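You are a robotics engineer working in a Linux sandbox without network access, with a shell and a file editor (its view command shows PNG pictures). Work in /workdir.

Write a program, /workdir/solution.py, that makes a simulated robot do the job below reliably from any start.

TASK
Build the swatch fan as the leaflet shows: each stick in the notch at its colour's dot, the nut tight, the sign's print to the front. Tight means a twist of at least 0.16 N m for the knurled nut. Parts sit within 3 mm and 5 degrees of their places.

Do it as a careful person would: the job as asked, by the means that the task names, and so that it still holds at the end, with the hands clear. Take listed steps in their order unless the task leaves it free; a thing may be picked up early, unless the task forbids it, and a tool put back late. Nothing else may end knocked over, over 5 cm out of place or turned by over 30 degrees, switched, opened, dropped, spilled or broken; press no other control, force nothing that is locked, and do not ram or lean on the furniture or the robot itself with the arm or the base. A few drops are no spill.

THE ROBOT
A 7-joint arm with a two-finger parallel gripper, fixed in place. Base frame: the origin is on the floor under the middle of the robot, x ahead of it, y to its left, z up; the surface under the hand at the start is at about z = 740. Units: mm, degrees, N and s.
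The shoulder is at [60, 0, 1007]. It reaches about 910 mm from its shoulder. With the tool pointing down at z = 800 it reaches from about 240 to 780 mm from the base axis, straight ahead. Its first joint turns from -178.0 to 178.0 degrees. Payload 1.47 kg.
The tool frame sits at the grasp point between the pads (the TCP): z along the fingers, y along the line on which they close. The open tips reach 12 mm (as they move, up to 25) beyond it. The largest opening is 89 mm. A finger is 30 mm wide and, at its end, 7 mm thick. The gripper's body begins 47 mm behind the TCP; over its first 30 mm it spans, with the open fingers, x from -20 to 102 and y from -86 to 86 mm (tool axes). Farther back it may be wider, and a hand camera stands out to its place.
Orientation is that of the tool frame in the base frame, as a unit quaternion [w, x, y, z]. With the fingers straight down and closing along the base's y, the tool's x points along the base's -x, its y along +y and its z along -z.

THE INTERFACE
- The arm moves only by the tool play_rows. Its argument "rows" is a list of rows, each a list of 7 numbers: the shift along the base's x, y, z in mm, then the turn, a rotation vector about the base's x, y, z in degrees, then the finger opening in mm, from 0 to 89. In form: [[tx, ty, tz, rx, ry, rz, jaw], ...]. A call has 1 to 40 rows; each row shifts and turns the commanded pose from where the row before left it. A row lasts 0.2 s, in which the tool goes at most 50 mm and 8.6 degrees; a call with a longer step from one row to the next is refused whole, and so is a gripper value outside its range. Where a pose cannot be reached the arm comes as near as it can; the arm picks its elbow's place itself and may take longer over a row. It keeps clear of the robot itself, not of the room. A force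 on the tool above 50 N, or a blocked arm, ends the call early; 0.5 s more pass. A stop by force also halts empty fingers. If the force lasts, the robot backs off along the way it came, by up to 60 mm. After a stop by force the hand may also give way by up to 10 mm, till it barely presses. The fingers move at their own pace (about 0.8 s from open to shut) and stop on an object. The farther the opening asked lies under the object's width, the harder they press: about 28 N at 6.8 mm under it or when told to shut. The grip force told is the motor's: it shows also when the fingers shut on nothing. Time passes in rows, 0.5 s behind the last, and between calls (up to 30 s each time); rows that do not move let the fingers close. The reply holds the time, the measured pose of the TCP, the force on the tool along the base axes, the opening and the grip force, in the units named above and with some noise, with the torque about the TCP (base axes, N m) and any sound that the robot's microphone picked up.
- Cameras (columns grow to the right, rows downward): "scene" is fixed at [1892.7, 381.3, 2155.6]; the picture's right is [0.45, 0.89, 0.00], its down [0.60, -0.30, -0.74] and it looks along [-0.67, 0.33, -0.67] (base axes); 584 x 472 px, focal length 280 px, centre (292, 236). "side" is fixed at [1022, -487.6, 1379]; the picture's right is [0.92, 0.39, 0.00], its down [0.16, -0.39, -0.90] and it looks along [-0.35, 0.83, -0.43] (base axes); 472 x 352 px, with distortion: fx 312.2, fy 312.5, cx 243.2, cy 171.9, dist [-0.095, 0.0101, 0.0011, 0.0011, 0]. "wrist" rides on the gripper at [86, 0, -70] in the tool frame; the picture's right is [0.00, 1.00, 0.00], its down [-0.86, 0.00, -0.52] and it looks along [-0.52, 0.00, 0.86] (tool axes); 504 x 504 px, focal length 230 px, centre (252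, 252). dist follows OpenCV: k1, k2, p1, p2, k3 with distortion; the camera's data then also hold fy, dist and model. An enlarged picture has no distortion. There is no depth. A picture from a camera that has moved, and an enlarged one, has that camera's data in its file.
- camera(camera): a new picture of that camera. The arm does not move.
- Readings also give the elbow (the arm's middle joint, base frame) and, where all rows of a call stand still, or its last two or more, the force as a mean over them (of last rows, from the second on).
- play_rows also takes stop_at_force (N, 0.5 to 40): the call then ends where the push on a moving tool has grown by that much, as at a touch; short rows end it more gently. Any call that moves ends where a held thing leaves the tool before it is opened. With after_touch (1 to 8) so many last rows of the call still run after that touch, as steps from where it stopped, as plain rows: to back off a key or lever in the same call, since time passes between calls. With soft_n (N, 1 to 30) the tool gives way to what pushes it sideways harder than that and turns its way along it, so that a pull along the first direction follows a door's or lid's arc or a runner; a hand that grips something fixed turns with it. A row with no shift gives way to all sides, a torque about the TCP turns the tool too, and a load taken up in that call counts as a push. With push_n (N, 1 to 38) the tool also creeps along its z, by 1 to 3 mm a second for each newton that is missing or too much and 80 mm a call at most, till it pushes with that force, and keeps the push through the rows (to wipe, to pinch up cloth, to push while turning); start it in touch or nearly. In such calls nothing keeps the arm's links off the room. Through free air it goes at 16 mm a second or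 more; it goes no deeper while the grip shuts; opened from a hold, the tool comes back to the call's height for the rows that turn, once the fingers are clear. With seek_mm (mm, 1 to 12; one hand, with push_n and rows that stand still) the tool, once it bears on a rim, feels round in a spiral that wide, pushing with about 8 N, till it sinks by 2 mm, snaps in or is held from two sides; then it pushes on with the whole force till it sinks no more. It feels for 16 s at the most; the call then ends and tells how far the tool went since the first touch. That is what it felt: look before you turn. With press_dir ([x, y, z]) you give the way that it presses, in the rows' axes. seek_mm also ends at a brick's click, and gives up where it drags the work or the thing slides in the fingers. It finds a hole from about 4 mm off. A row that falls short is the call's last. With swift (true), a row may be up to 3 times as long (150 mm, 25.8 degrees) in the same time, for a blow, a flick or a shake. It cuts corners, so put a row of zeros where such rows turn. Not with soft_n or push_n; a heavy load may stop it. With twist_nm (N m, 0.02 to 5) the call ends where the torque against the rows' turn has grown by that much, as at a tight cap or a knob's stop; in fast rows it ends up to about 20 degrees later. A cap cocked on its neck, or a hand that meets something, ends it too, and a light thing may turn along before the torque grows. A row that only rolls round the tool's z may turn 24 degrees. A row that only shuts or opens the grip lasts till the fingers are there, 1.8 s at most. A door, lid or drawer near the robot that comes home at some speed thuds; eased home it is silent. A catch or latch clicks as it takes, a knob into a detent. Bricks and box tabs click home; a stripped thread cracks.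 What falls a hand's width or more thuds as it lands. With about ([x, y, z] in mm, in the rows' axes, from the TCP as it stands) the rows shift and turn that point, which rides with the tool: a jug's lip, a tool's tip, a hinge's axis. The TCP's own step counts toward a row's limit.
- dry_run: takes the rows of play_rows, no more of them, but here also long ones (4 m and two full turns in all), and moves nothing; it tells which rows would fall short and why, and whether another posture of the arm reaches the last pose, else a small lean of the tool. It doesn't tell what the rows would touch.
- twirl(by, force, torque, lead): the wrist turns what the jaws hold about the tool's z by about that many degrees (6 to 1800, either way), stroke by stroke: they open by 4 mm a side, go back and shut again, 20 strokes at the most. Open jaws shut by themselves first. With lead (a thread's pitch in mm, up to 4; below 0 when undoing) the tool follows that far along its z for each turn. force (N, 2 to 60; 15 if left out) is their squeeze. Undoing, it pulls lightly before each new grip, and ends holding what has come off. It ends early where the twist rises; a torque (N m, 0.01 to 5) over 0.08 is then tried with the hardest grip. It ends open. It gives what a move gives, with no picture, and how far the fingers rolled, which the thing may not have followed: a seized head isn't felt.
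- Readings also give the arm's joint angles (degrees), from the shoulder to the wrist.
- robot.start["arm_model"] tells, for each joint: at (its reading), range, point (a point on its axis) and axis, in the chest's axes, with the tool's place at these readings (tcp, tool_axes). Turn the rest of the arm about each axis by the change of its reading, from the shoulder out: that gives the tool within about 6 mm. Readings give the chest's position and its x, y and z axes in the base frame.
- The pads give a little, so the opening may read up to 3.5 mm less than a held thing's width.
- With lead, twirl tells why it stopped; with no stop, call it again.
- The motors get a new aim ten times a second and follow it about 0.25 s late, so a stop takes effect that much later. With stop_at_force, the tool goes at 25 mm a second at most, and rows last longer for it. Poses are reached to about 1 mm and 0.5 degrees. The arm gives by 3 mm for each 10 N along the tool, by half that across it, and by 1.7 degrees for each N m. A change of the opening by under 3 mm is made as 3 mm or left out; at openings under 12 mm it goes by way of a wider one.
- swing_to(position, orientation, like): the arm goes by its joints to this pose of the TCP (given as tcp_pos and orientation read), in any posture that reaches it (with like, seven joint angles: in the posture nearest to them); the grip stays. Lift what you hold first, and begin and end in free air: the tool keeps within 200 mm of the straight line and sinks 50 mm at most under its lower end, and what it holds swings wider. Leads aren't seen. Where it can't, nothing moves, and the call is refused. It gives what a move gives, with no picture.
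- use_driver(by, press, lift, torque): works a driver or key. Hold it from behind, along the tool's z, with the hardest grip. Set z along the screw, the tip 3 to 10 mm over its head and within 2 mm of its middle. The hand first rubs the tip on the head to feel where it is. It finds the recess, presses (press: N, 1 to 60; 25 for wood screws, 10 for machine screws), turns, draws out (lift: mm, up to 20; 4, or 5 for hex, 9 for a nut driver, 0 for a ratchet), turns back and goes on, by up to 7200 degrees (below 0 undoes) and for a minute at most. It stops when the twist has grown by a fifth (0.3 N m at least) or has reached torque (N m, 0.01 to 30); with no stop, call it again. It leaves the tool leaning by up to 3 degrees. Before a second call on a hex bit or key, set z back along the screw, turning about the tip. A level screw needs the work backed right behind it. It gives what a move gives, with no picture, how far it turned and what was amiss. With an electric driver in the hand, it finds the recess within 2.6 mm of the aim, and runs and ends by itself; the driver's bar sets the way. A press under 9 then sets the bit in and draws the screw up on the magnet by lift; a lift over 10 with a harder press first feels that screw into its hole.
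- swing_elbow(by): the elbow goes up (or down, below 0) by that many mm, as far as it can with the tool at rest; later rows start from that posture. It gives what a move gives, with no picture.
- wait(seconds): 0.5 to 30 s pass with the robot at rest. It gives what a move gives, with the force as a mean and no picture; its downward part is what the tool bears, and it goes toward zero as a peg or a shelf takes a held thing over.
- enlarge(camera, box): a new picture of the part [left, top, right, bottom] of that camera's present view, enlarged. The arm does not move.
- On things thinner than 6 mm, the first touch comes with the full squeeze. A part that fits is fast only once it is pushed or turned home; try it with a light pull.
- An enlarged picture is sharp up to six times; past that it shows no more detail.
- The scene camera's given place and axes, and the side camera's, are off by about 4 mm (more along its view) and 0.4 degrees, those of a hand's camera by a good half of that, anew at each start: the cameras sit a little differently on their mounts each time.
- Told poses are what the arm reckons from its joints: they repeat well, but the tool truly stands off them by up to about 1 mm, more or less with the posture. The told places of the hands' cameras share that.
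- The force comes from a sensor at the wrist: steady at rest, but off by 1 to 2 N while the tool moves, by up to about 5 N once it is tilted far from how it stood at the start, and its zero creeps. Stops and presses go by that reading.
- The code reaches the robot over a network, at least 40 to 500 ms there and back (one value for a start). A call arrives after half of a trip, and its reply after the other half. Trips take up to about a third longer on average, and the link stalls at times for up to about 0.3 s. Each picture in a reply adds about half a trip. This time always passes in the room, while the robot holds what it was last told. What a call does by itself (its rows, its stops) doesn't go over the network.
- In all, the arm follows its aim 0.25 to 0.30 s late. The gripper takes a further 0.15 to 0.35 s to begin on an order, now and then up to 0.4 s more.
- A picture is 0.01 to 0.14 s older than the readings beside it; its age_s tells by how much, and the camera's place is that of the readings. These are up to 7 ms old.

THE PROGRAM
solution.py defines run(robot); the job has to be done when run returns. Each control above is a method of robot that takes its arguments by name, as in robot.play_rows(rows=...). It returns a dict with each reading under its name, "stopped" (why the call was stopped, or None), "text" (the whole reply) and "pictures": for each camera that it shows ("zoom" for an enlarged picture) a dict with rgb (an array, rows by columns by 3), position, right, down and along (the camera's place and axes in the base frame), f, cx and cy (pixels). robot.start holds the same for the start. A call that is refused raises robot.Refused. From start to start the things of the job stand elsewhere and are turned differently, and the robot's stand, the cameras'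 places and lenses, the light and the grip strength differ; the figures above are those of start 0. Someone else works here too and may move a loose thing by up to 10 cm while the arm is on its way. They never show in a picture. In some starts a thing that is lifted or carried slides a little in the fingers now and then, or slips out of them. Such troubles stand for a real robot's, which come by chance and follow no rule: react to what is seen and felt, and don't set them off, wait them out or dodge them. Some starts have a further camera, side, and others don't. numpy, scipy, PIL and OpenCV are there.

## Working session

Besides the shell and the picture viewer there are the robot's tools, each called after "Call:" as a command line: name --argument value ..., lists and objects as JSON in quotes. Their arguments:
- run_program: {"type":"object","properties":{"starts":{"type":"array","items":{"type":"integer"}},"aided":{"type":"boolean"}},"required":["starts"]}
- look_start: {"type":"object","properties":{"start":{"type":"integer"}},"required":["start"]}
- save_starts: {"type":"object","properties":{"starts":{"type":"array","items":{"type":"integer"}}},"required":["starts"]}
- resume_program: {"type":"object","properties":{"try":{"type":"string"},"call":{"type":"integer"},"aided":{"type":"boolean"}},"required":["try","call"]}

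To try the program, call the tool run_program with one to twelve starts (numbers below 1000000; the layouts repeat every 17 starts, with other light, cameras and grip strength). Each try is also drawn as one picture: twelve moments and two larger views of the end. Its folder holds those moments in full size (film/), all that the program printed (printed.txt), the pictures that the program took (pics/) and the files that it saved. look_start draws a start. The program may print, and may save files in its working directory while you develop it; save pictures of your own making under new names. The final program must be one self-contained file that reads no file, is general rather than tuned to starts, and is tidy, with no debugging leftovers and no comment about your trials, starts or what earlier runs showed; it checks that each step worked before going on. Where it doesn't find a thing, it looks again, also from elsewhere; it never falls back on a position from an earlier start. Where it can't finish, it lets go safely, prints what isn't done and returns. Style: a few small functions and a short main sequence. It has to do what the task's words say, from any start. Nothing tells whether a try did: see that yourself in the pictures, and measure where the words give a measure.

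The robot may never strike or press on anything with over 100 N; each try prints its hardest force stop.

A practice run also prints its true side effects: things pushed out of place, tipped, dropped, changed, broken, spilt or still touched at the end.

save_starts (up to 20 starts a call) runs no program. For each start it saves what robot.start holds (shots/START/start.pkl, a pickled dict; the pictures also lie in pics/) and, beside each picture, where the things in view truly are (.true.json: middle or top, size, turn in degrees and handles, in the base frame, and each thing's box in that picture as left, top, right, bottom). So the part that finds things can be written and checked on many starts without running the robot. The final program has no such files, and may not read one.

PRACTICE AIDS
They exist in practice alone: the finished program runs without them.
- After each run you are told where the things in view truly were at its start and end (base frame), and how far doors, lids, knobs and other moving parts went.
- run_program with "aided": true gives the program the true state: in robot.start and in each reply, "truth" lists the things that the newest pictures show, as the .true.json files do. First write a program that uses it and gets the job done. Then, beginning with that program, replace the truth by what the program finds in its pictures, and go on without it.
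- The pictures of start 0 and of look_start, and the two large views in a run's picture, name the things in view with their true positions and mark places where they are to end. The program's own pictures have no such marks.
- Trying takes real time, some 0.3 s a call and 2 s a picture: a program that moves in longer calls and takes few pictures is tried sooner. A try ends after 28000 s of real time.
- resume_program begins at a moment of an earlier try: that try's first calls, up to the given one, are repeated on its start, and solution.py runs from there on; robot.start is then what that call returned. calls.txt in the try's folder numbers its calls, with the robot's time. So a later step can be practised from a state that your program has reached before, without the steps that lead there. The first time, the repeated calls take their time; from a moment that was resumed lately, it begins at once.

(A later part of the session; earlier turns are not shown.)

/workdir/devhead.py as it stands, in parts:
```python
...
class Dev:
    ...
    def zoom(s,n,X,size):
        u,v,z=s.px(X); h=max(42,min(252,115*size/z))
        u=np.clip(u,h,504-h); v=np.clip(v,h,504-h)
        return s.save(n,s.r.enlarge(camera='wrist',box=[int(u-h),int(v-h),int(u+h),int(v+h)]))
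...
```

```bash
cd /workdir && sed -n 950,1410p solution.py
```

```text
def beyond_doubt(bench, sighting):
    """Whether one view tells enough: the thing is plain to see, lies as it was laid out, and has given no trouble."""
    kind, share, pose, view, _ = sighting
    return (kind not in SIGNS and bench.last_place is None and share > (0.78 if kind in ROLLERS else 0.7)
            and (kind is not STICK or (on_rails(bench, pose) and labelled(view, pose))))


def sight(bench, guess):
    """A close look for a thing; where that leaves a doubt, it is also looked at from other sides."""
    kind, notch, middle = guess.kind, guess.notch, carry(guess.pose, guess.kind.middle)
    views = [bench.look(middle, kind.size + 16)]
    found = [close for close in bench.spot(views[0], kind) if close.notch == notch]
    if not (found and beyond_doubt(bench, found[0])):
        for hand in other_sides(bench, guess):
            bench.arm.swing(hand, exactly=False)
            views.append(bench.look(middle, kind.size + 16))
        seen = [close for view in views for strewn in (False, True) for close in bench.spot(view, kind, strewn)]
        fits = [fit(views, kind.shape, close.pose, slack_of(kind, True), reach) for close in seen if close.notch == notch for reach in (2, 5)]
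        found = [Sighting(kind, share, pose, views[0], notch) for pose, share in sorted(fits, key=lambda result: -result[1])]
    elif kind is STICK:
        eye = views[0].on_plane(views[0].pixels(found[0].pose[:3, 3]), bench.table + STICK.top)
        found = [found[0]._replace(pose=level(eye, bearing(found[0].pose[:3, 0])))]
    if not found or found[0].share < (0.65 if kind in ROLLERS else 0.55):
        bench.views += views
        return None
    pose = found[0].pose
    if kind is STICK and not any(labelled(view, pose) for view in views):
        pose = pose @ FLIP
    if kind in STANDING:
        kind, pose = read_sign(views[1:], kind, pose)
        pose = upright(pose @ frame((0, 0, -kind.height))) @ frame((0, 0, kind.height))     # as the fingers will straighten it
    return found[0]._replace(kind=kind, pose=pose)


def locate(bench, kinds, notch):
    """Goes above a thing and sights it from close by; where it is not, it looks around and then all over."""
    sweeps = bench.sweeps
    for tries in range(9):
        guess = bench.likeliest(kinds, notch)
        if guess is None or (tries == 4 and bench.sweeps == sweeps):
            if bench.sweeps == sweeps + 2:
                break
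            bench.sweep()
            continue
        close, (hand, _) = None, grasp_for(bench, guess)
        if hand is None:
            bench.note_miss(guess)
            continue
        try:
            bench.arm.swing(hover(bench, hand))
            bench.arm.grip(opening(guess.kind))
            close = sight(bench, guess)
        finally:
            if not close:
                bench.note_miss(guess)
        if close:
            return close
        bench.look_over(carry(guess.pose, guess.kind.middle))
    raise Trouble("it is not to be found within reach")


def holding(bench, kind):
    return max(kind.width - 4, 0.7) < bench.arm.reading["grip_width"] < kind.width + 1.5


def reach_down(bench, kind, hand):
    """Lowers the open fingers round a thing; False if a touch leaves them too high for a grip."""
    arm = bench.arm
    if np.linalg.norm(turn_between(arm.pose, hand)) > 12:
        arm.swing(hover(bench, hand))
    arm.move(hand @ frame((0, 0, -kind.bite - 14)), pace=5, touch=5)
    return arm.ease_to(hand) < kind.bite - min(kind.height / 3, 3)


def may_slide(bench, kind, pose):
    """Whether a thing is long and flat, and lies neither on the rails nor on the fan."""
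    on_fan = apart(pose[:3, 3], bench.stand[:3, 3]) < 80 and pose[2, 3] > bench.stand[2, 3] + SEAT + 4
    return (kind is FALLEN or (kind is STICK and not on_rails(bench, pose))) and not on_fan


def meets(solid, kind, pose, low, high):
    """Whether any of some points lies over a long, flat thing, between two heights."""
    x, y, z = carry(np.linalg.inv(upright(pose @ frame(kind.middle))), solid).T
    return ((abs(x) < kind.size - 12) & (abs(y) < kind.width / 2 - 1) & (low < z) & (z < high)).any()


def way_out(bench, view, kind, pose):
    """The shift over even ground that brings a long, flat thing to where the fingers have room beside it and nothing is over it."""
    centre, length, width = upright(pose @ frame(kind.middle)), kind.size - 8, kind.width / 2 + 3
    above, solid = view.from_above(centre[2, 3], 1.0), obstacles(bench)
    hands = [hand for hand, lean, _, _ in grasps(kind, pose, bench.table) if not lean]

    def patch(x, y, shift=0):
        points = np.array(list(product(np.arange(-x, x + 1, 2), np.arange(-y, y + 1, 2), (0,)))) + shift
        return carry(centre, points[(abs(points[:, :2]) > (length, width)).any(1)])

    def uneven(points):
        shades = sample(above.rgb, above.pixels(points)[None])[0].sum(1)
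        return len(points) * above.busy(points) + (abs(np.log((shades + 1) / ground)) > 0.3).sum()

    def cost(shift):
        way = centre[:3, :3] @ shift
        barred = any(meets(solid, kind, shifted(pose, *share * way), 0, high) for share, high in ((0.3, 10), (0.6, 10), (1, POST)))
        cramped = all(blocked(solid, shifted(hand, *way), opening(kind)) for hand in hands)
        return (np.linalg.norm(shift) + 6 * uneven(patch(18, width + 14, shift)) + 3000 * barred + 1000 * cramped
                + sum(uneven(patch(length, width, share * shift)) for share in (0.3, 0.6, 1)))

    ground = above.colour(patch(length + 14, width + 8)).sum() + 1
    return centre[:3, :3] @ min((carry(level((0, 0, 0), way), (far, 0, 0)) for way in range(0, 360, 5) for far in range(15, 116, 25)), key=cost)


def drag_clear(bench, sighting):
    """Presses lightly on a flat thing that the fingers cannot get round, and slides it to where they can."""
    arm, kind, pose, solid = bench.arm, sighting.kind, sighting.pose, obstacles(bench)
    middle = carry(pose, kind.middle)
    bench.look_over(middle)
    shift, bench.outdated = way_out(bench, bench.views[-1], kind, pose), len(bench.views)
    yaw = arm.outward(pose) + 90 + (bearing(pose[:3, 0]) - arm.outward(pose) - 90) % 180
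    hands = [hand_at(middle + (0, 0, 15 * np.sin(np.radians(lean))), yaw + turn, lean) @ frame((0, 0, -TIP))
             for lean, turn in product((0, 24, 40), (0, 180) if kind is STICK else (0, 90, -90, 180))]
    hand = min(hands, key=lambda hand: (not arm.reaches(hover(bench, hand), shifted(hand, *shift)),
                                        sum(blocked(solid, shifted(hand, *share * shift), 0) for share in np.linspace(0, 1, 7))))
    arm.swing(hover(bench, hand))
    if arm.feel(hand, 8) < 5:
        arm.move(shifted(arm.pose, *shift), pace=3, touch=9, push_n=3, press_dir=[0, 0, -1])
    arm.move(hover(bench, arm.pose))


def take(bench, kind, notch):
    """Finds a thing, grips it and lifts it."""
    sighting = locate(bench, [SIGN, ON_END, FALLEN] if bench.holder is not None else [kind], notch)
    arm, kind, pose, (hand, plain) = bench.arm, sighting.kind, sighting.pose, grasp_for(bench, sighting)
    bench.last_place = pose[:3, 3]
    bench.emptied.append((pose[:3, 3], len(bench.views)))
    if hand is None:
        raise Trouble("it lies out of reach")
    if may_slide(bench, kind, pose) and meets(obstacles(bench), kind, pose, 15, POST):
        drag_clear(bench, sighting)
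        raise Trouble("it lay under the fan")
    if not reach_down(bench, kind, hand):
        bench.shunned.append(hand)
        arm.move(hover(bench, arm.pose))
        if len(bench.shunned) % 2 == 0 and may_slide(bench, kind, pose):
            drag_clear(bench, sighting)
        raise Trouble("something is in the fingers' way")
    arm.grip(max(kind.width - 8, 0))
    if not holding(bench, kind):
        arm.grip(opening(kind))
        raise Trouble("the fingers missed it")
    if kind in RINGS and plain:
        pose = shifted(hand, *(pose - hand)[:3, 3]) @ frame(turn=(0, 180, 0))
    grip = np.linalg.inv(arm.pose) @ pose
    grip[1, 3] = 0
    bench.held, bench.outdated = Held(kind, grip, sighting._replace(pose=pose), plain), len(bench.views)
    if kind is STICK and plain and on_rails(bench, pose):
        bench.free_places.append(pose)
    if kind in SIGNS and bench.holder is None:
        bench.holder = pose @ level((0, 0, 0), 180 * (pose[:3, 0] @ pose[:3, 3] > 0))       # x runs toward the robot
    if arm.move(shifted(arm.pose, z=16), pace=4):
        arm.move(hover(bench, arm.pose, max(kind.height - kind.bite, 0) + 40 * (askew(pose) or not plain)))
    if not holding(bench, kind):
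        raise Trouble("it slipped from the fingers")


def release(bench, margin=7):
    """Opens the fingers a little, and draws them up."""
    arm, (kind, grip, _, _) = bench.arm, bench.held
    arm.grip(kind.width + margin)
    bench.last_place, bench.held = carry(arm.pose @ grip, kind.middle), None
    arm.move(shifted(arm.pose, z=12), pace=4)
    arm.rise(bench.travel)


def resting_hands(bench):
    """Poses of the hand that would set down what it holds, the best first; a thing with the wrong side up is tipped over."""
    arm, (kind, grip, source, _) = bench.arm, bench.held
    if kind in SIGNS:
        places = [bench.holder @ level((0, 0, 0), turn) @ place for place in SIGN_RESTS[kind.name] for turn in (0, 180)]
        hands = [hand for place in places if (hand := place @ np.linalg.inv(grip))[2, 2] < -0.6]
    elif kind is STICK:
        plate = [bench.stand @ level((102 * side, -28, 4), 90 + 90 * side) for side in (-1, 1)]
        places = [place for place in sorted(bench.free_places, key=lambda place: apart(place[:3, 3], source.pose[:3, 3])) + plate
                  if arm.reaches(hand_at(carry(place, (60, 0, 20)), bearing(place[:3, 0])))]
        if source.pose[2, 2] < 0:
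            places = [place @ ON_TIP for place in plate] + [place @ FLIP for place in places]
        hands = [hand for place in places if (hand := place @ np.linalg.inv(grip))[2, 2] < -0.5]
    else:
        lean, hands = np.clip((np.degrees(np.arctan2(grip[0, 2], -grip[2, 2])) + 60) % 180 - 60, 0, 55), []
        for turn, x in product((0, 45, -45, 90, -90), (-76, 76)):
            spot = carry(bench.stand, (x, -36, kind.height / 2 - 2))
            hand = hand_at((0, 0, 0), bearing(spot - arm.shoulder) + 180 + turn, lean)
            hands.append(shifted(hand, *(spot - carry(hand @ grip, kind.middle))))
    return sorted(hands, key=lambda hand: blocked(obstacles(bench), shifted(hand, z=6), opening(kind)))


def lower(bench, hand):
    """Lowers what the hand holds to its resting place; where the sign meets its holder's rim, it tries a little aside."""
    arm, steps = bench.arm, sorted(0.7 * np.arange(-7, 8), key=abs)
    for offset in np.outer(steps, bench.holder[:3, 1]) if bench.held.kind in SIGNS else np.zeros((2, 3)):
        goal = shifted(hand, *offset)
        arm.rise(goal[2, 3] + 17)
        if arm.move(shifted(goal, z=17), pace=5, touch=5) and arm.ease_to(goal, 1) < 7:
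            break


def note_rest(bench, kind, notch, pose):
    """Notes where a thing was set down, as the place to look for it first."""
    if kind in SIGNS and askew(pose):
        middle, kind = carry(pose, kind.middle), SIGN if kind is ON_END else ON_END
        pose = level(middle - kind.middle, bearing(bench.holder[:3, 0]))
    if kind in RINGS or not askew(pose):
        bench.set_down = [Sighting(kind, 1.3, upright(pose), bench.views[-1], notch)]


def set_aside(bench):
    """Puts what the hand holds where it can be taken more plainly."""
    arm, (kind, grip, source, _) = bench.arm, bench.held
    for hand in resting_hands(bench):
        above = shifted(hand, z=bench.travel + 60 - hand[2, 3])
        if arm.reaches(hand, above):
            arm.swing(above)
            lower(bench, hand)
            release(bench, 12)
            bench.look_over(bench.last_place)
            return note_rest(bench, kind, source.notch, hand @ grip)
    raise Trouble("there is no place to set it down")


def fetch(bench, kind, notch=None):
    """Takes a thing so that it can be mounted."""
    for _ in range(6):
        if not bench.held:
            take(bench, kind, notch)
        if bench.held.plain:
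            return
        set_aside(bench)
    raise Trouble("it does not come to lie handily")


def measure_held(bench):
    """Sees how the thing sits in the fingers now."""
    arm, (kind, grip, _, _) = bench.arm, bench.held
    if not holding(bench, kind):
        raise Trouble("it slipped from the fingers")
    expected, shape = arm.pose @ grip, stick_shape(34) if kind is STICK else kind.shape
    if kind is SIGN:                # seen end on, it does not show how deep it sits
        view = bench.look(carry(expected, (30 * np.sign(grip[0, 0]), 0, -8)), 32)
        slack, others = (1.5, 0.7, 0, 0.3, 0.3, 0.3), ((0, 0), (0.8, 0), (-0.8, 0))
    else:
        view = bench.look(carry(expected, (6 if kind is STICK else 0, 0, 0)), kind.width / 2 + 18)
        slack, others = (2, 1, 2, 0, 2, 0.7 if kind is STICK else 0), ((0, 0), (0, -4))
    fits = [fit([view], shape, expected @ frame((x, y, z)), slack, 1.5) for x in (0, -2, 2, -4, 4, -6, 6) for y, z in others]
    pose, _ = max(fits, key=lambda result: result[1] - 0.005 * np.linalg.norm(result[0] - expected))
    pose, share = fit([view], shape, pose, slack, 1.0)
    if share < 0.35:
        raise Trouble("it cannot be made out in the fingers")
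    bench.held = bench.held._replace(grip=np.linalg.inv(arm.pose) @ pose)


# ------------------------------------------------------------------ building

Part = namedtuple("Part", "name kind bottom notch")     # bottom: the height of its underside over the plate
STICKS = [Part(f"the {colour} stick", STICK, SEAT + 4 * notch, notch) for notch, colour in enumerate(COLOURS)]
STACK = [Part("the collar", COLLAR, 0, None), *STICKS, Part("the cover disc", DISC, 60, None),
         Part("the washer", WASHER, 65, None), Part("the nut", NUT, 74, None)]
NUT_DOWN = 67.2


def seat_of(bench, part, bottom):
    """The pose of a part over its place, with its underside that high; a ring is turned as suits the wrist."""
    top = bottom + part.kind.height
    if part.kind is SIGN:
        return bench.stand @ frame((0, SLOT_Y, top))
    if part.kind is STICK:
        return bench.stand @ level((0, 0, top), notch_angle(part.notch))
    outward = bench.arm.outward(bench.stand) - bearing(bench.stand[:3, 0])
    return bench.stand @ level((0, 0, top), next(yaw for yaw in (90, 130, 50, 170, 10) if abs((yaw - outward) % 360 - 180) < 130))


def hand_for(bench, part, bottom):
    return seat_of(bench, part, bottom) @ np.linalg.inv(bench.held.grip)


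def seated(bench, part):
    """Whether the camera sees a part in its place."""
    arm, kind, seat = bench.arm, part.kind, seat_of(bench, part, part.bottom)
    above = hand_at((*carry(seat, (52 if kind is STICK else 0, 0, 0))[:2], bench.travel), bearing(seat[:3, 0]) + 90 * (kind is SIGN))
    if kind is SIGN or np.linalg.norm((arm.pose - above)[:3, 3]) > 15:
        arm.swing(above)
    view = bench.look(carry(seat, kind.middle), kind.size + 10)
    shape = kind.shape[np.linalg.norm(kind.shape[:, :2], axis=1) > (12 if kind is STICK else 5)]    # the post hides a hole, and eyes look alike
    fits = [fit([view], shape, seat @ frame((x, 0, 0)), (1, 1, 1, 1, 1, 0 if kind in RINGS else 2), 1.5) for x in (0, -0.8, 0.8)]
    pose, share = max(fits, key=lambda result: result[1])
    return (share > 0.45 and np.linalg.norm((pose - seat)[:3, 3]) < 2.5 and np.linalg.norm(turn_between(seat, pose)) < 4
            and (kind is not SIGN or print_on([view], pose, range(-36, 37), range(-15, -9)) > 0.03))


def onto_post(bench, part):
    """Brings the hole of what the hand holds over the post, and a little way down it; where it meets the top, it tries a little aside."""
    arm = bench.arm
    for x, y in ((0, 0), (0, 0), (0.6, 0), (-0.6, 0), (0, 0.6), (0, -0.6)):
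        if apart(arm.pose[:3, 3], hand_for(bench, part, POST)[:3, 3]) > 3 or arm.pose[2, 3] > bench.travel + 30:
            arm.swing(hand_for(bench, part, POST + 16))
        measure_held(bench)
        if not fit_stand(bench, (0, -10, 0)):
            follow_stand(bench)
            continue
        bench.stand = shifted(bench.stand, x, y)
        if arm.move(hand_for(bench, part, POST + 8), pace=4) and arm.move(hand_for(bench, part, POST + 3), pace=2.5):
            arm.move(hand_for(bench, part, POST - 6), pace=1, touch=2.5)
        reached = arm.pose[2, 3] - hand_for(bench, part, POST)[2, 3]
        if reached < -3.5:
            return
        arm.move(shifted(arm.pose, z=16 - reached), pace=5)
    raise Trouble("its hole does not find the post")


def thread(bench, part):
    """Slides a part down the post, and lets it go when the fingertips or the part itself are just over its place."""
    arm, kind = bench.arm, part.kind
    fetch(bench, kind, part.notch)
    onto_post(bench, part)
    end = hand_for(bench, part, part.bottom + max(TIP - bench.held.grip[2, 3] - kind.height, 0) + 0.5)
    end[2, 3] = max(end[2, 3], bench.stand[2, 3] + POST - 47 + 2)          # the gripper's body stays over the post
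    if arm.pose[2, 3] > end[2, 3] + 9:
        arm.move(shifted(end, z=8), pace=5, touch=6)
    left = arm.ease_to(end, 3)
    if holding(bench, kind) and left > 3.5:
        raise Trouble("it does not go down to its place")
    release(bench)


def before_slot(bench, part):
    """Holds the sign a little in front of its slot, and measures the stand from there."""
    arm = bench.arm
    for _ in range(3):
        if arm.pose[2, 3] > bench.travel - 10:
            arm.swing(hand_for(bench, part, POST + 16))
        arm.move(shifted(hand_for(bench, part, SLOT_RIM + 22), *(-14 * bench.stand[:3, 1])), pace=5, touch=5)
        if fit_stand(bench, (0, -40, 0)):
            return
        follow_stand(bench)
    raise Trouble("the slot cannot be made out")


def feel_sign(bench, part):
    """Sets the sign lightly on the slot's front wall, which tells how deep it sits in the fingers."""
    arm = bench.arm
    lower = arm.feel(shifted(hand_for(bench, part, SLOT_RIM), *(-5.5 * bench.stand[:3, 1])), 12)
    arm.move(shifted(arm.pose, z=8), pace=4)
    if lower < -6:
        raise Trouble("it does not meet the slot's wall")
    bench.held = bench.held._replace(grip=np.linalg.inv(arm.pose) @ shifted(arm.pose @ bench.held.grip, z=-lower))


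def into_slot(bench, part):
    """Stands the sign in its slot; where it meets the rim, it tries a little farther along."""
    arm = bench.arm
    fetch(bench, SIGN)
    before_slot(bench, part)
    feel_sign(bench, part)
    for along in (0, 0, 1, -1, 0, 2, -2):
        before_slot(bench, part)
        measure_held(bench)
        for bottom, pace, touch in ((SLOT_RIM + 9, 4, 5), (SLOT_RIM + 3, 2.5, 5), (-1, 1, 3)):
            arm.move(shifted(hand_for(bench, part, bottom), *(along * bench.stand[:3, 0])), pace=pace, touch=touch)
        left = arm.pose[2, 3] - hand_for(bench, part, 0)[2, 3]
        if left < 5:
            return release(bench)
        arm.move(shifted(arm.pose, z=8), pace=4)
    raise Trouble("it does not find the slot")


def build_in(bench, part):
    """Puts one part in its place, and makes sure that it is there."""
    dropped_there = bench.last_place is not None and not bench.held and apart(bench.last_place, carry(seat_of(bench, part, 0), part.kind.middle)) < 20
    if not (dropped_there and seated(bench, part)):
        (into_slot if part.kind is SIGN else thread)(bench, part)
        if not seated(bench, part):
            raise Trouble("it is not seen in its place")
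    bench.fanned += part.kind is STICK


def tighten(bench, nut):
    """Turns the nut down the post till the wrist feels the twist, and sees that it has come down on the washer."""
    arm, tight = bench.arm, nut._replace(bottom=NUT_DOWN)
    bottom = next((bottom for bottom in (nut.bottom, nut.bottom - 3, NUT_DOWN) if seated(bench, nut._replace(bottom=bottom))), None)
    if bottom is None:
        raise Trouble("the nut is not seen on the post")
    seat = seat_of(bench, nut, bottom)
    hand = hand_at(carry(seat, (0, 0, TIP - NUT.bite + 1)), bearing(seat[:3, 0]))
    arm.swing(hover(bench, hand))
    arm.grip(opening(NUT))
    if not reach_down(bench, NUT, hand):
        raise Trouble("something is in the fingers' way")
    for _ in range(5):
        arm.reading = bench.robot.twirl(by=1800, force=15, torque=TWIST, lead=1.0)
        if stop := arm.reading["stopped"]:
            break
    arm.grip(opening(NUT))
    arm.rise(bench.travel)
    if "torque asked for" not in str(stop):
        raise Trouble(stop or "the twist does not rise")
    if not seated(bench, tight):
        raise Trouble("the nut is not seen down on the washer")


# ------------------------------------------------------------------ the job

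def recover(bench):
    """After a trouble: gets clear, sets down what the fingers still hold, and looks where that and the stand are now."""
    arm, held = bench.arm, bench.held
    if held and arm.reading["grip_width"] < arm.jaw + 0.7:
        bench.last_place, bench.held = carry(arm.pose @ held.grip, held.kind.middle), None
    arm.rise(bench.travel + 20)
    if bench.held and held.kind is not SIGN:
        set_aside(bench)
    elif bench.last_place is not None and not bench.held:
        bench.look_over(bench.last_place, (-1, 0, 1))
    if bench.tints is not None:
        follow_stand(bench)


def attempt(bench, name, step, *details):
    """Does a step, and begins it anew after a trouble; False if it never works, or the table has been searched often enough."""
    bench.begin_step()
    sweeps = bench.sweeps
    for again in range(12):
        try:
            if again:
                recover(bench)
            step(bench, *details)
            return True
        except (Trouble, bench.robot.Refused, ValueError, cv2.error) as trouble:
            print(f"Trouble with {name}: {trouble}")
        if bench.sweeps >= sweeps + 5:
            break
    return False


def leave(bench):
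    """Sets down what the hand still holds, and takes the open hand up and clear."""
    try:
        if bench.held:
            bench.arm.rise(bench.travel + 20)
            set_aside(bench)
    except (Trouble, bench.robot.Refused) as trouble:
        print(f"Trouble with setting a part down: {trouble}")
    bench.arm.rise(bench.travel + 80)
    if not bench.held:
        bench.arm.grip(89)


def run(robot):
    bench = Bench(robot)
    steps = [("the stand", measure_stand), *[(part.name, build_in, part) for part in STACK],
             ("tightening the nut", tighten, STACK[-1]), ("the sign", build_in, Part("the sign", SIGN, 0, None))]
    while steps and attempt(bench, *steps[0]):
        steps.pop(0)
    leave(bench)
    print("Not done: " + ", ".join(step[0] for step in steps) if steps else "The swatch fan is built.")
```

```bash
cd /workdir && for s in $(seq 114 125); do d=runs/036_start$s; echo "== $s: $(cat $d/printed.txt | tr '\n' '|')"; grep -i twirl $d/calls.txt | cut -c1-330; ls $d/pics | grep png | tail -2 | tr '\n' ' '; echo; done; tail -5 runs/036_start116/calls.txt | cut -c1-250
python3 - <<'E'
import glob, cv2, numpy as np
tiles=[]
for s in range(114,126):
    fs=[f for f in glob.glob(f'runs/036_start{s}/pics/*') if f.endswith(('.png','.jpg')) and 'zoom' in f]
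    fs.sort(key=lambda f:int(f.split('/')[-1].split('_')[0]))
    im=cv2.resize(cv2.imread(fs[-1]),(400,400))
    cv2.putText(im,str(s),(8,24),0,0.8,(0,255,255),2)
    tiles.append(im)
cv2.imwrite('last036.png',np.vstack([np.hstack(tiles[i:i+4]) for i in (0,4,8)]))
E
```

```text
== 114: Trouble with the collar: the fingers missed it|The swatch fan is built.|
447 905.5 s twirl
448 967.8 s twirl
449 991.4 s twirl
549_zoom.png 558_zoom.png 
== 115: The swatch fan is built.|
400 836.1 s twirl
401 898.5 s twirl
402 923.0 s twirl
487_zoom.png 495_zoom.png 
== 116: Trouble with the sign: the held thing left the tool; the commanded pose is now the measured one|The swatch fan is built.|
387 796.6 s twirl
388 857.6 s twirl
389 894.1 s twirl
492_zoom.png 503_zoom.png 
== 117: The swatch fan is built.|
415 768.2 s twirl
416 830.3 s twirl
417 855.3 s twirl
491_zoom.png 499_zoom.png 
== 118: The swatch fan is built.|
453 944.6 s twirl
454 1005.6 s twirl
455 1030.5 s twirl
540_zoom.png 548_zoom.png 
== 119: The swatch fan is built.|
397 778.6 s twirl
398 840.6 s twirl
399 877.0 s twirl
473_zoom.png 485_zoom.png 
== 120: The swatch fan is built.|
402 826.5 s twirl
403 887.6 s twirl
404 924.0 s twirl
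481_zoom.png 492_zoom.png 
== 121: The swatch fan is built.|
416 773.7 s twirl
417 835.8 s twirl
418 871.1 s twirl
500_zoom.png 508_zoom.png 
== 122: The swatch fan is built.|
416 797.6 s twirl
417 858.3 s twirl
418 894.2 s twirl
488_zoom.png 501_zoom.png 
== 123: The swatch fan is built.|
393 791.2 s twirl
394 853.1 s twirl
395 889.2 s twirl
472_zoom.png 480_zoom.png 
== 124: Trouble with the nut: the fingers missed it|The swatch fan is built.|
523 1133.5 s twirl
524 1194.9 s twirl
525 1230.7 s twirl
610_zoom.png 622_zoom.png 
== 125: The swatch fan is built.|
396 742.6 s twirl
397 804.5 s twirl
398 838.0 s twirl
471_zoom.png 479_zoom.png 
450 1071.2 s swing_to
451 1073.4 s swing_to
452 1073.6 s enlarge
453 1075.1 s play_rows
454 1077.0 s play_rows
```

View /workdir/last036.png

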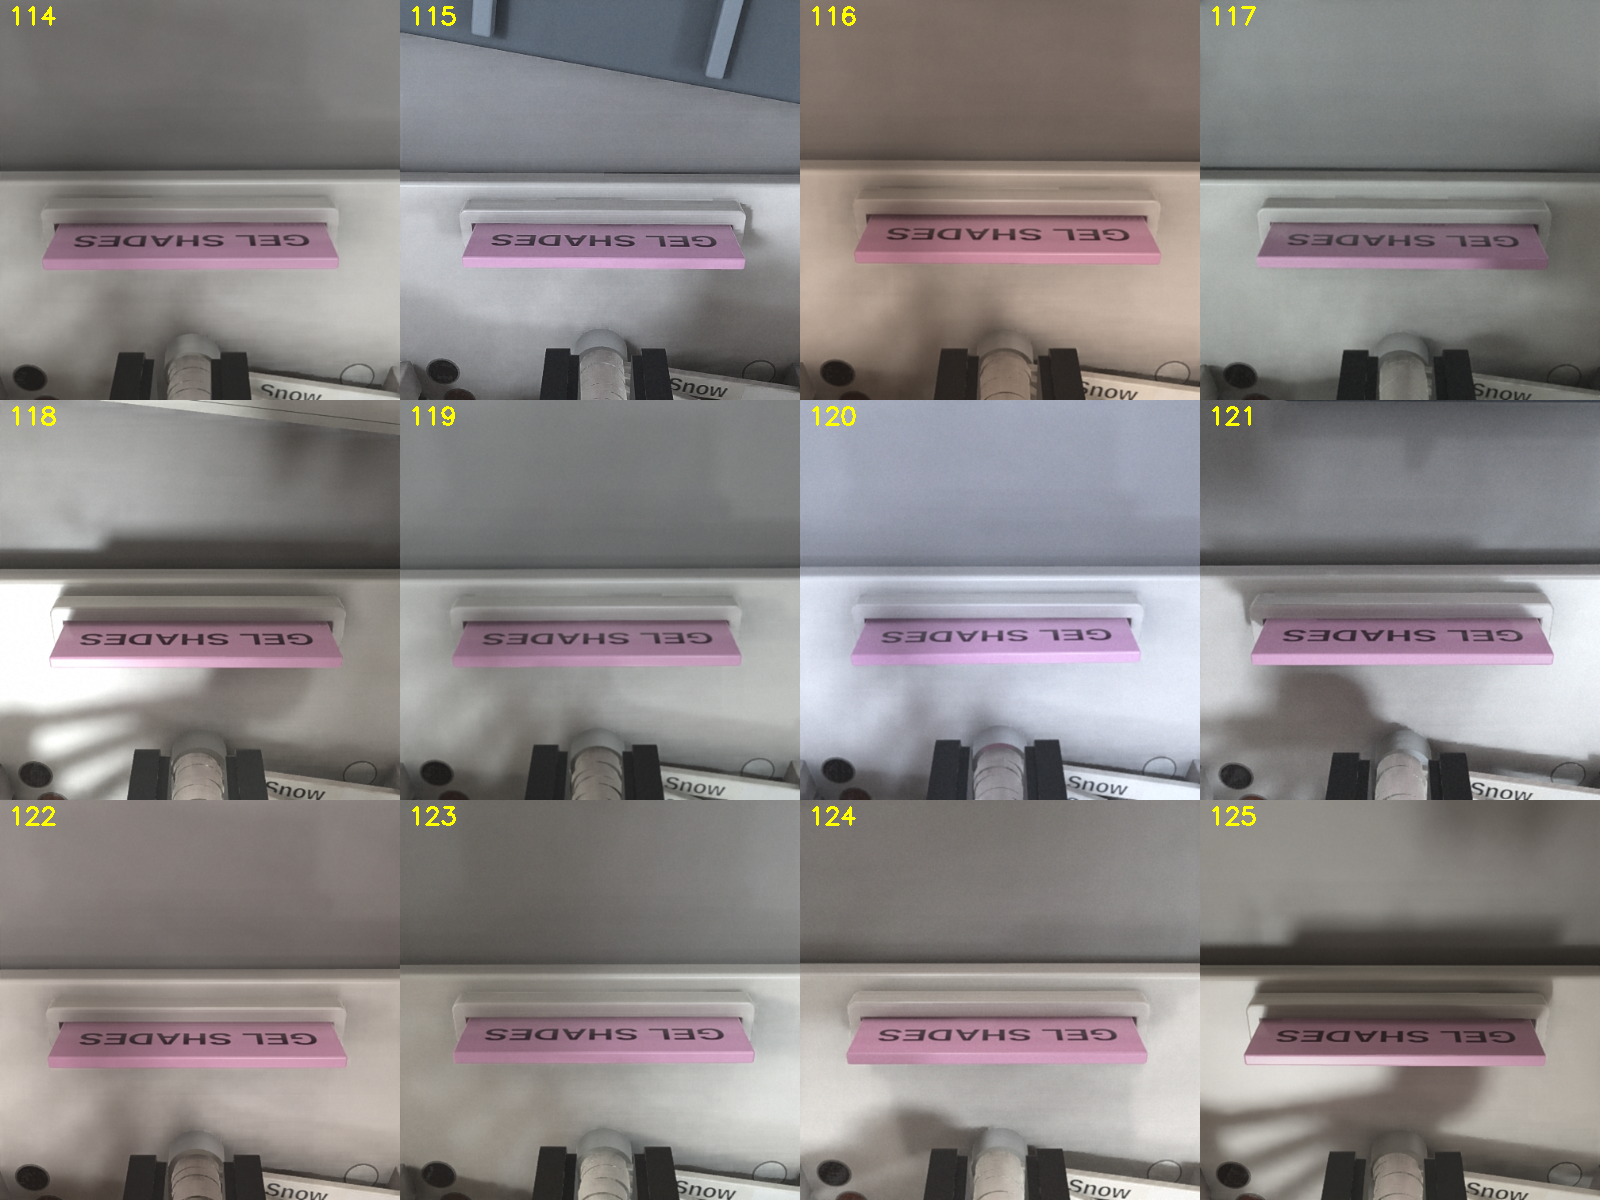

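```bash
cd /workdir && python3 - <<'E'
import glob, cv2, numpy as np
def zooms(s):
    fs=[f for f in glob.glob(f'runs/036_start{s}/pics/*zoom.png')]
    fs.sort(key=lambda f:int(f.split('/')[-1].split('_')[0]))
    calls=[l.split() for l in open(f'runs/036_start{s}/calls.txt') if l.split() and l.split()[0].isdigit()]
    en=[int(c[0]) for c in calls if c[3]=='enlarge']
    return fs,calls,en
tiles=[]
for s in range(114,126):
    fs,calls,en=zooms(s)
    last=max(int(c[0]) for c in calls if c[3]=='twirl')
    k=len([e for e in en if e>last])
    print(s,len(fs),len(en),k)
    im=cv2.resize(cv2.imread(fs[-k]),(330,330))
    cv2.putText(im,str(s),(8,24),0,0.8,(0,255,255),2)
    tiles.append(im)
cv2.imwrite('nut036.png',np.vstack([np.hstack(tiles[i:i+4]) for i in (0,4,8)]))
def sheet(s,idx,name):
    fs,calls,en=zooms(s)
    t=[]
    for i in idx:
        im=cv2.resize(cv2.imread(fs[i]),(260,260)); cv2.putText(im,f'{fs[i].split("/")[-1][:3]} c{en[i] if len(en)==len(fs) else "?"}',(4,20),0,0.6,(0,255,255),2); t.append(im)
    while len(t)%6: t.append(0*t[0])
    cv2.imwrite(name,np.vstack([np.hstack(t[i:i+6]) for i in range(0,len(t),6)]))
sheet(114,range(20,38),'miss114.png')
fs,calls,en=zooms(124)
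first=min(int(c[0]) for c in calls if c[3]=='twirl')
k=len([e for e in en if e>first])
sheet(124,range(len(fs)-k-24,len(fs)-k),'miss124.png')
E
```

```text
114 112 112 14
115 100 100 10
116 103 103 15
117 99 99 8
118 107 107 10
119 97 97 8
120 98 98 8
121 105 105 10
122 100 100 8
123 94 94 8
124 124 124 8
125 102 102 8
```

View /workdir/nut036.png

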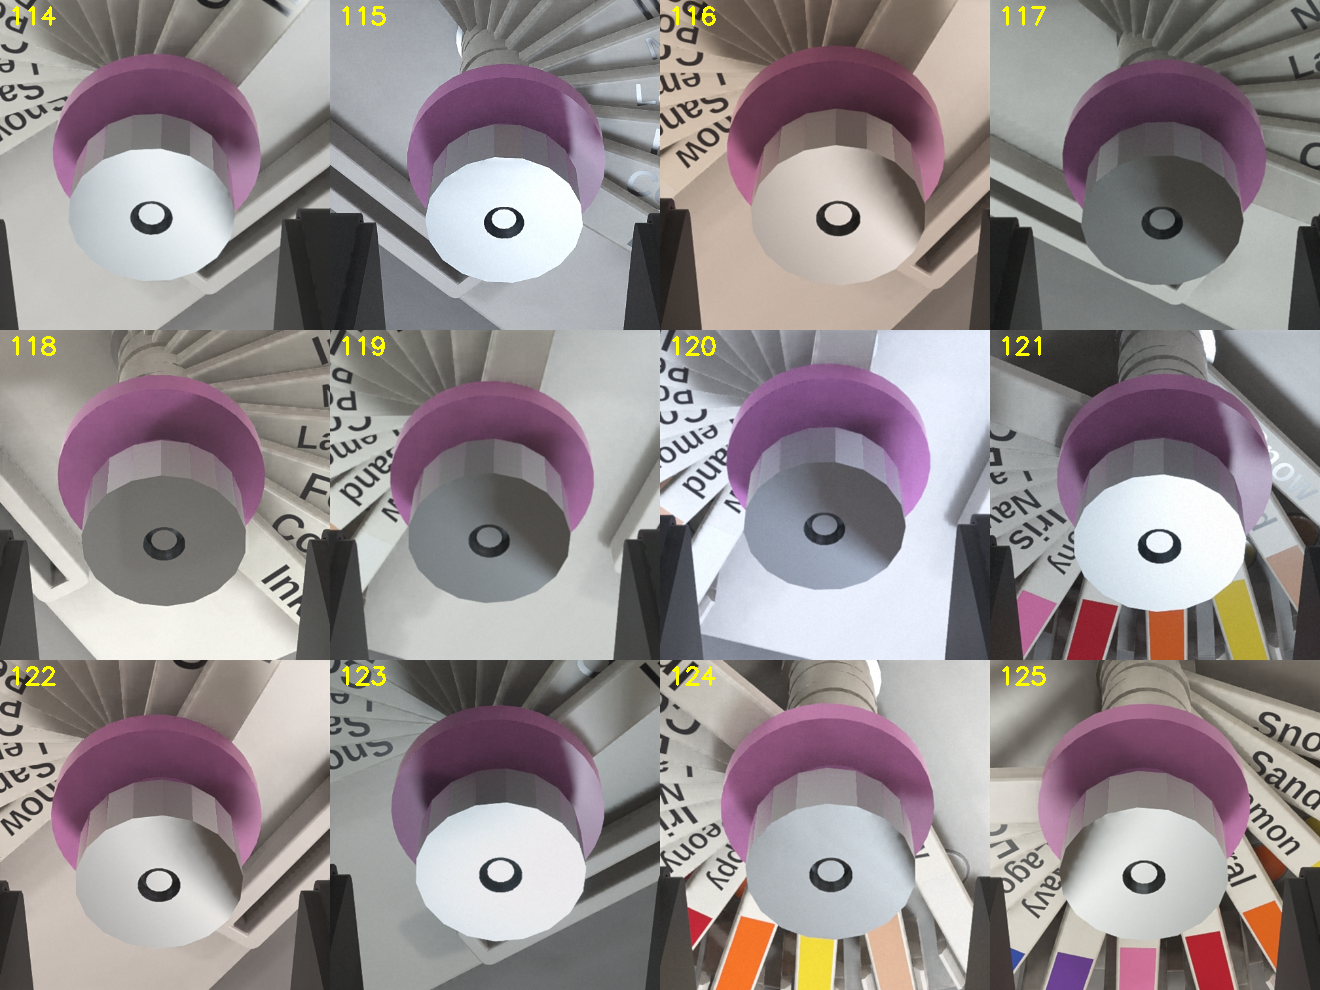

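View /workdir/miss114.png

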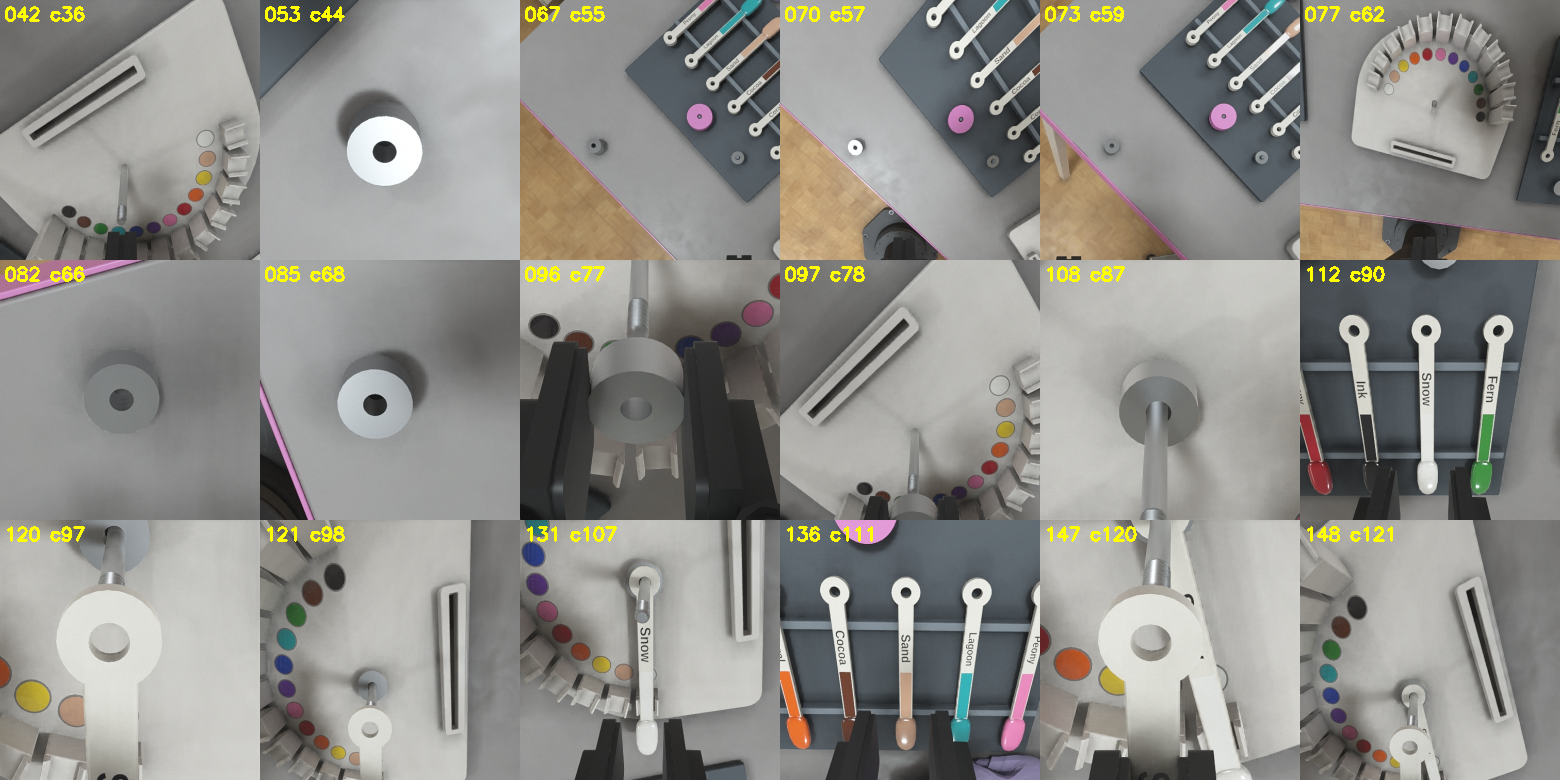

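View /workdir/miss124.png

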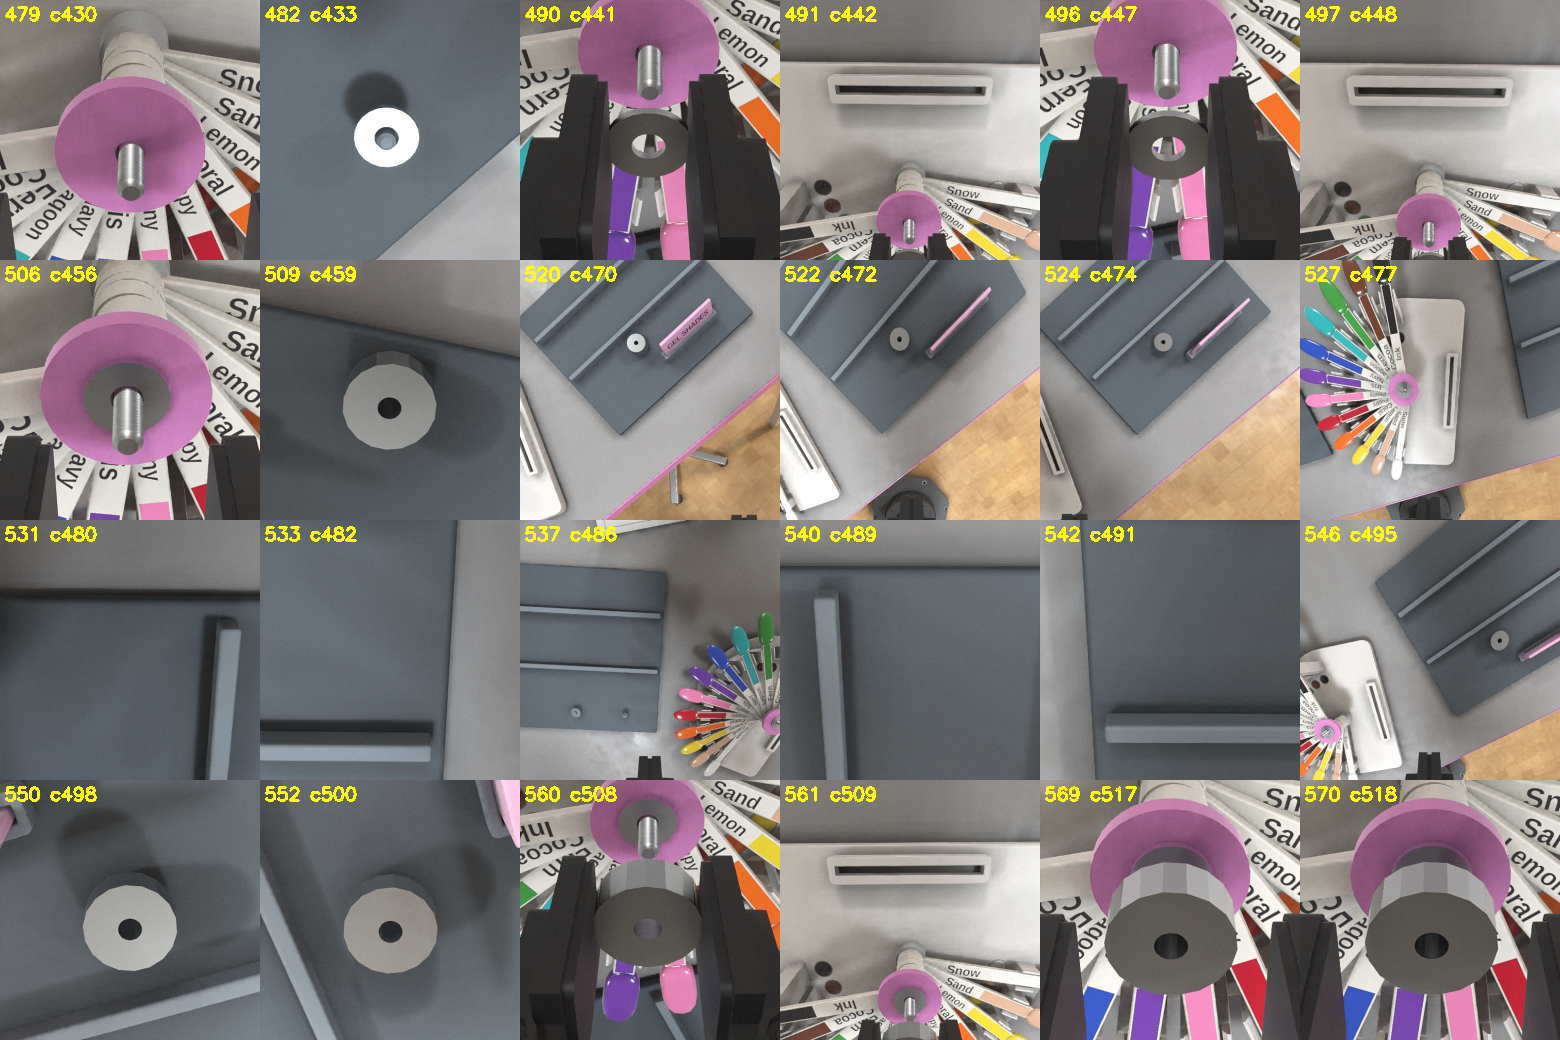

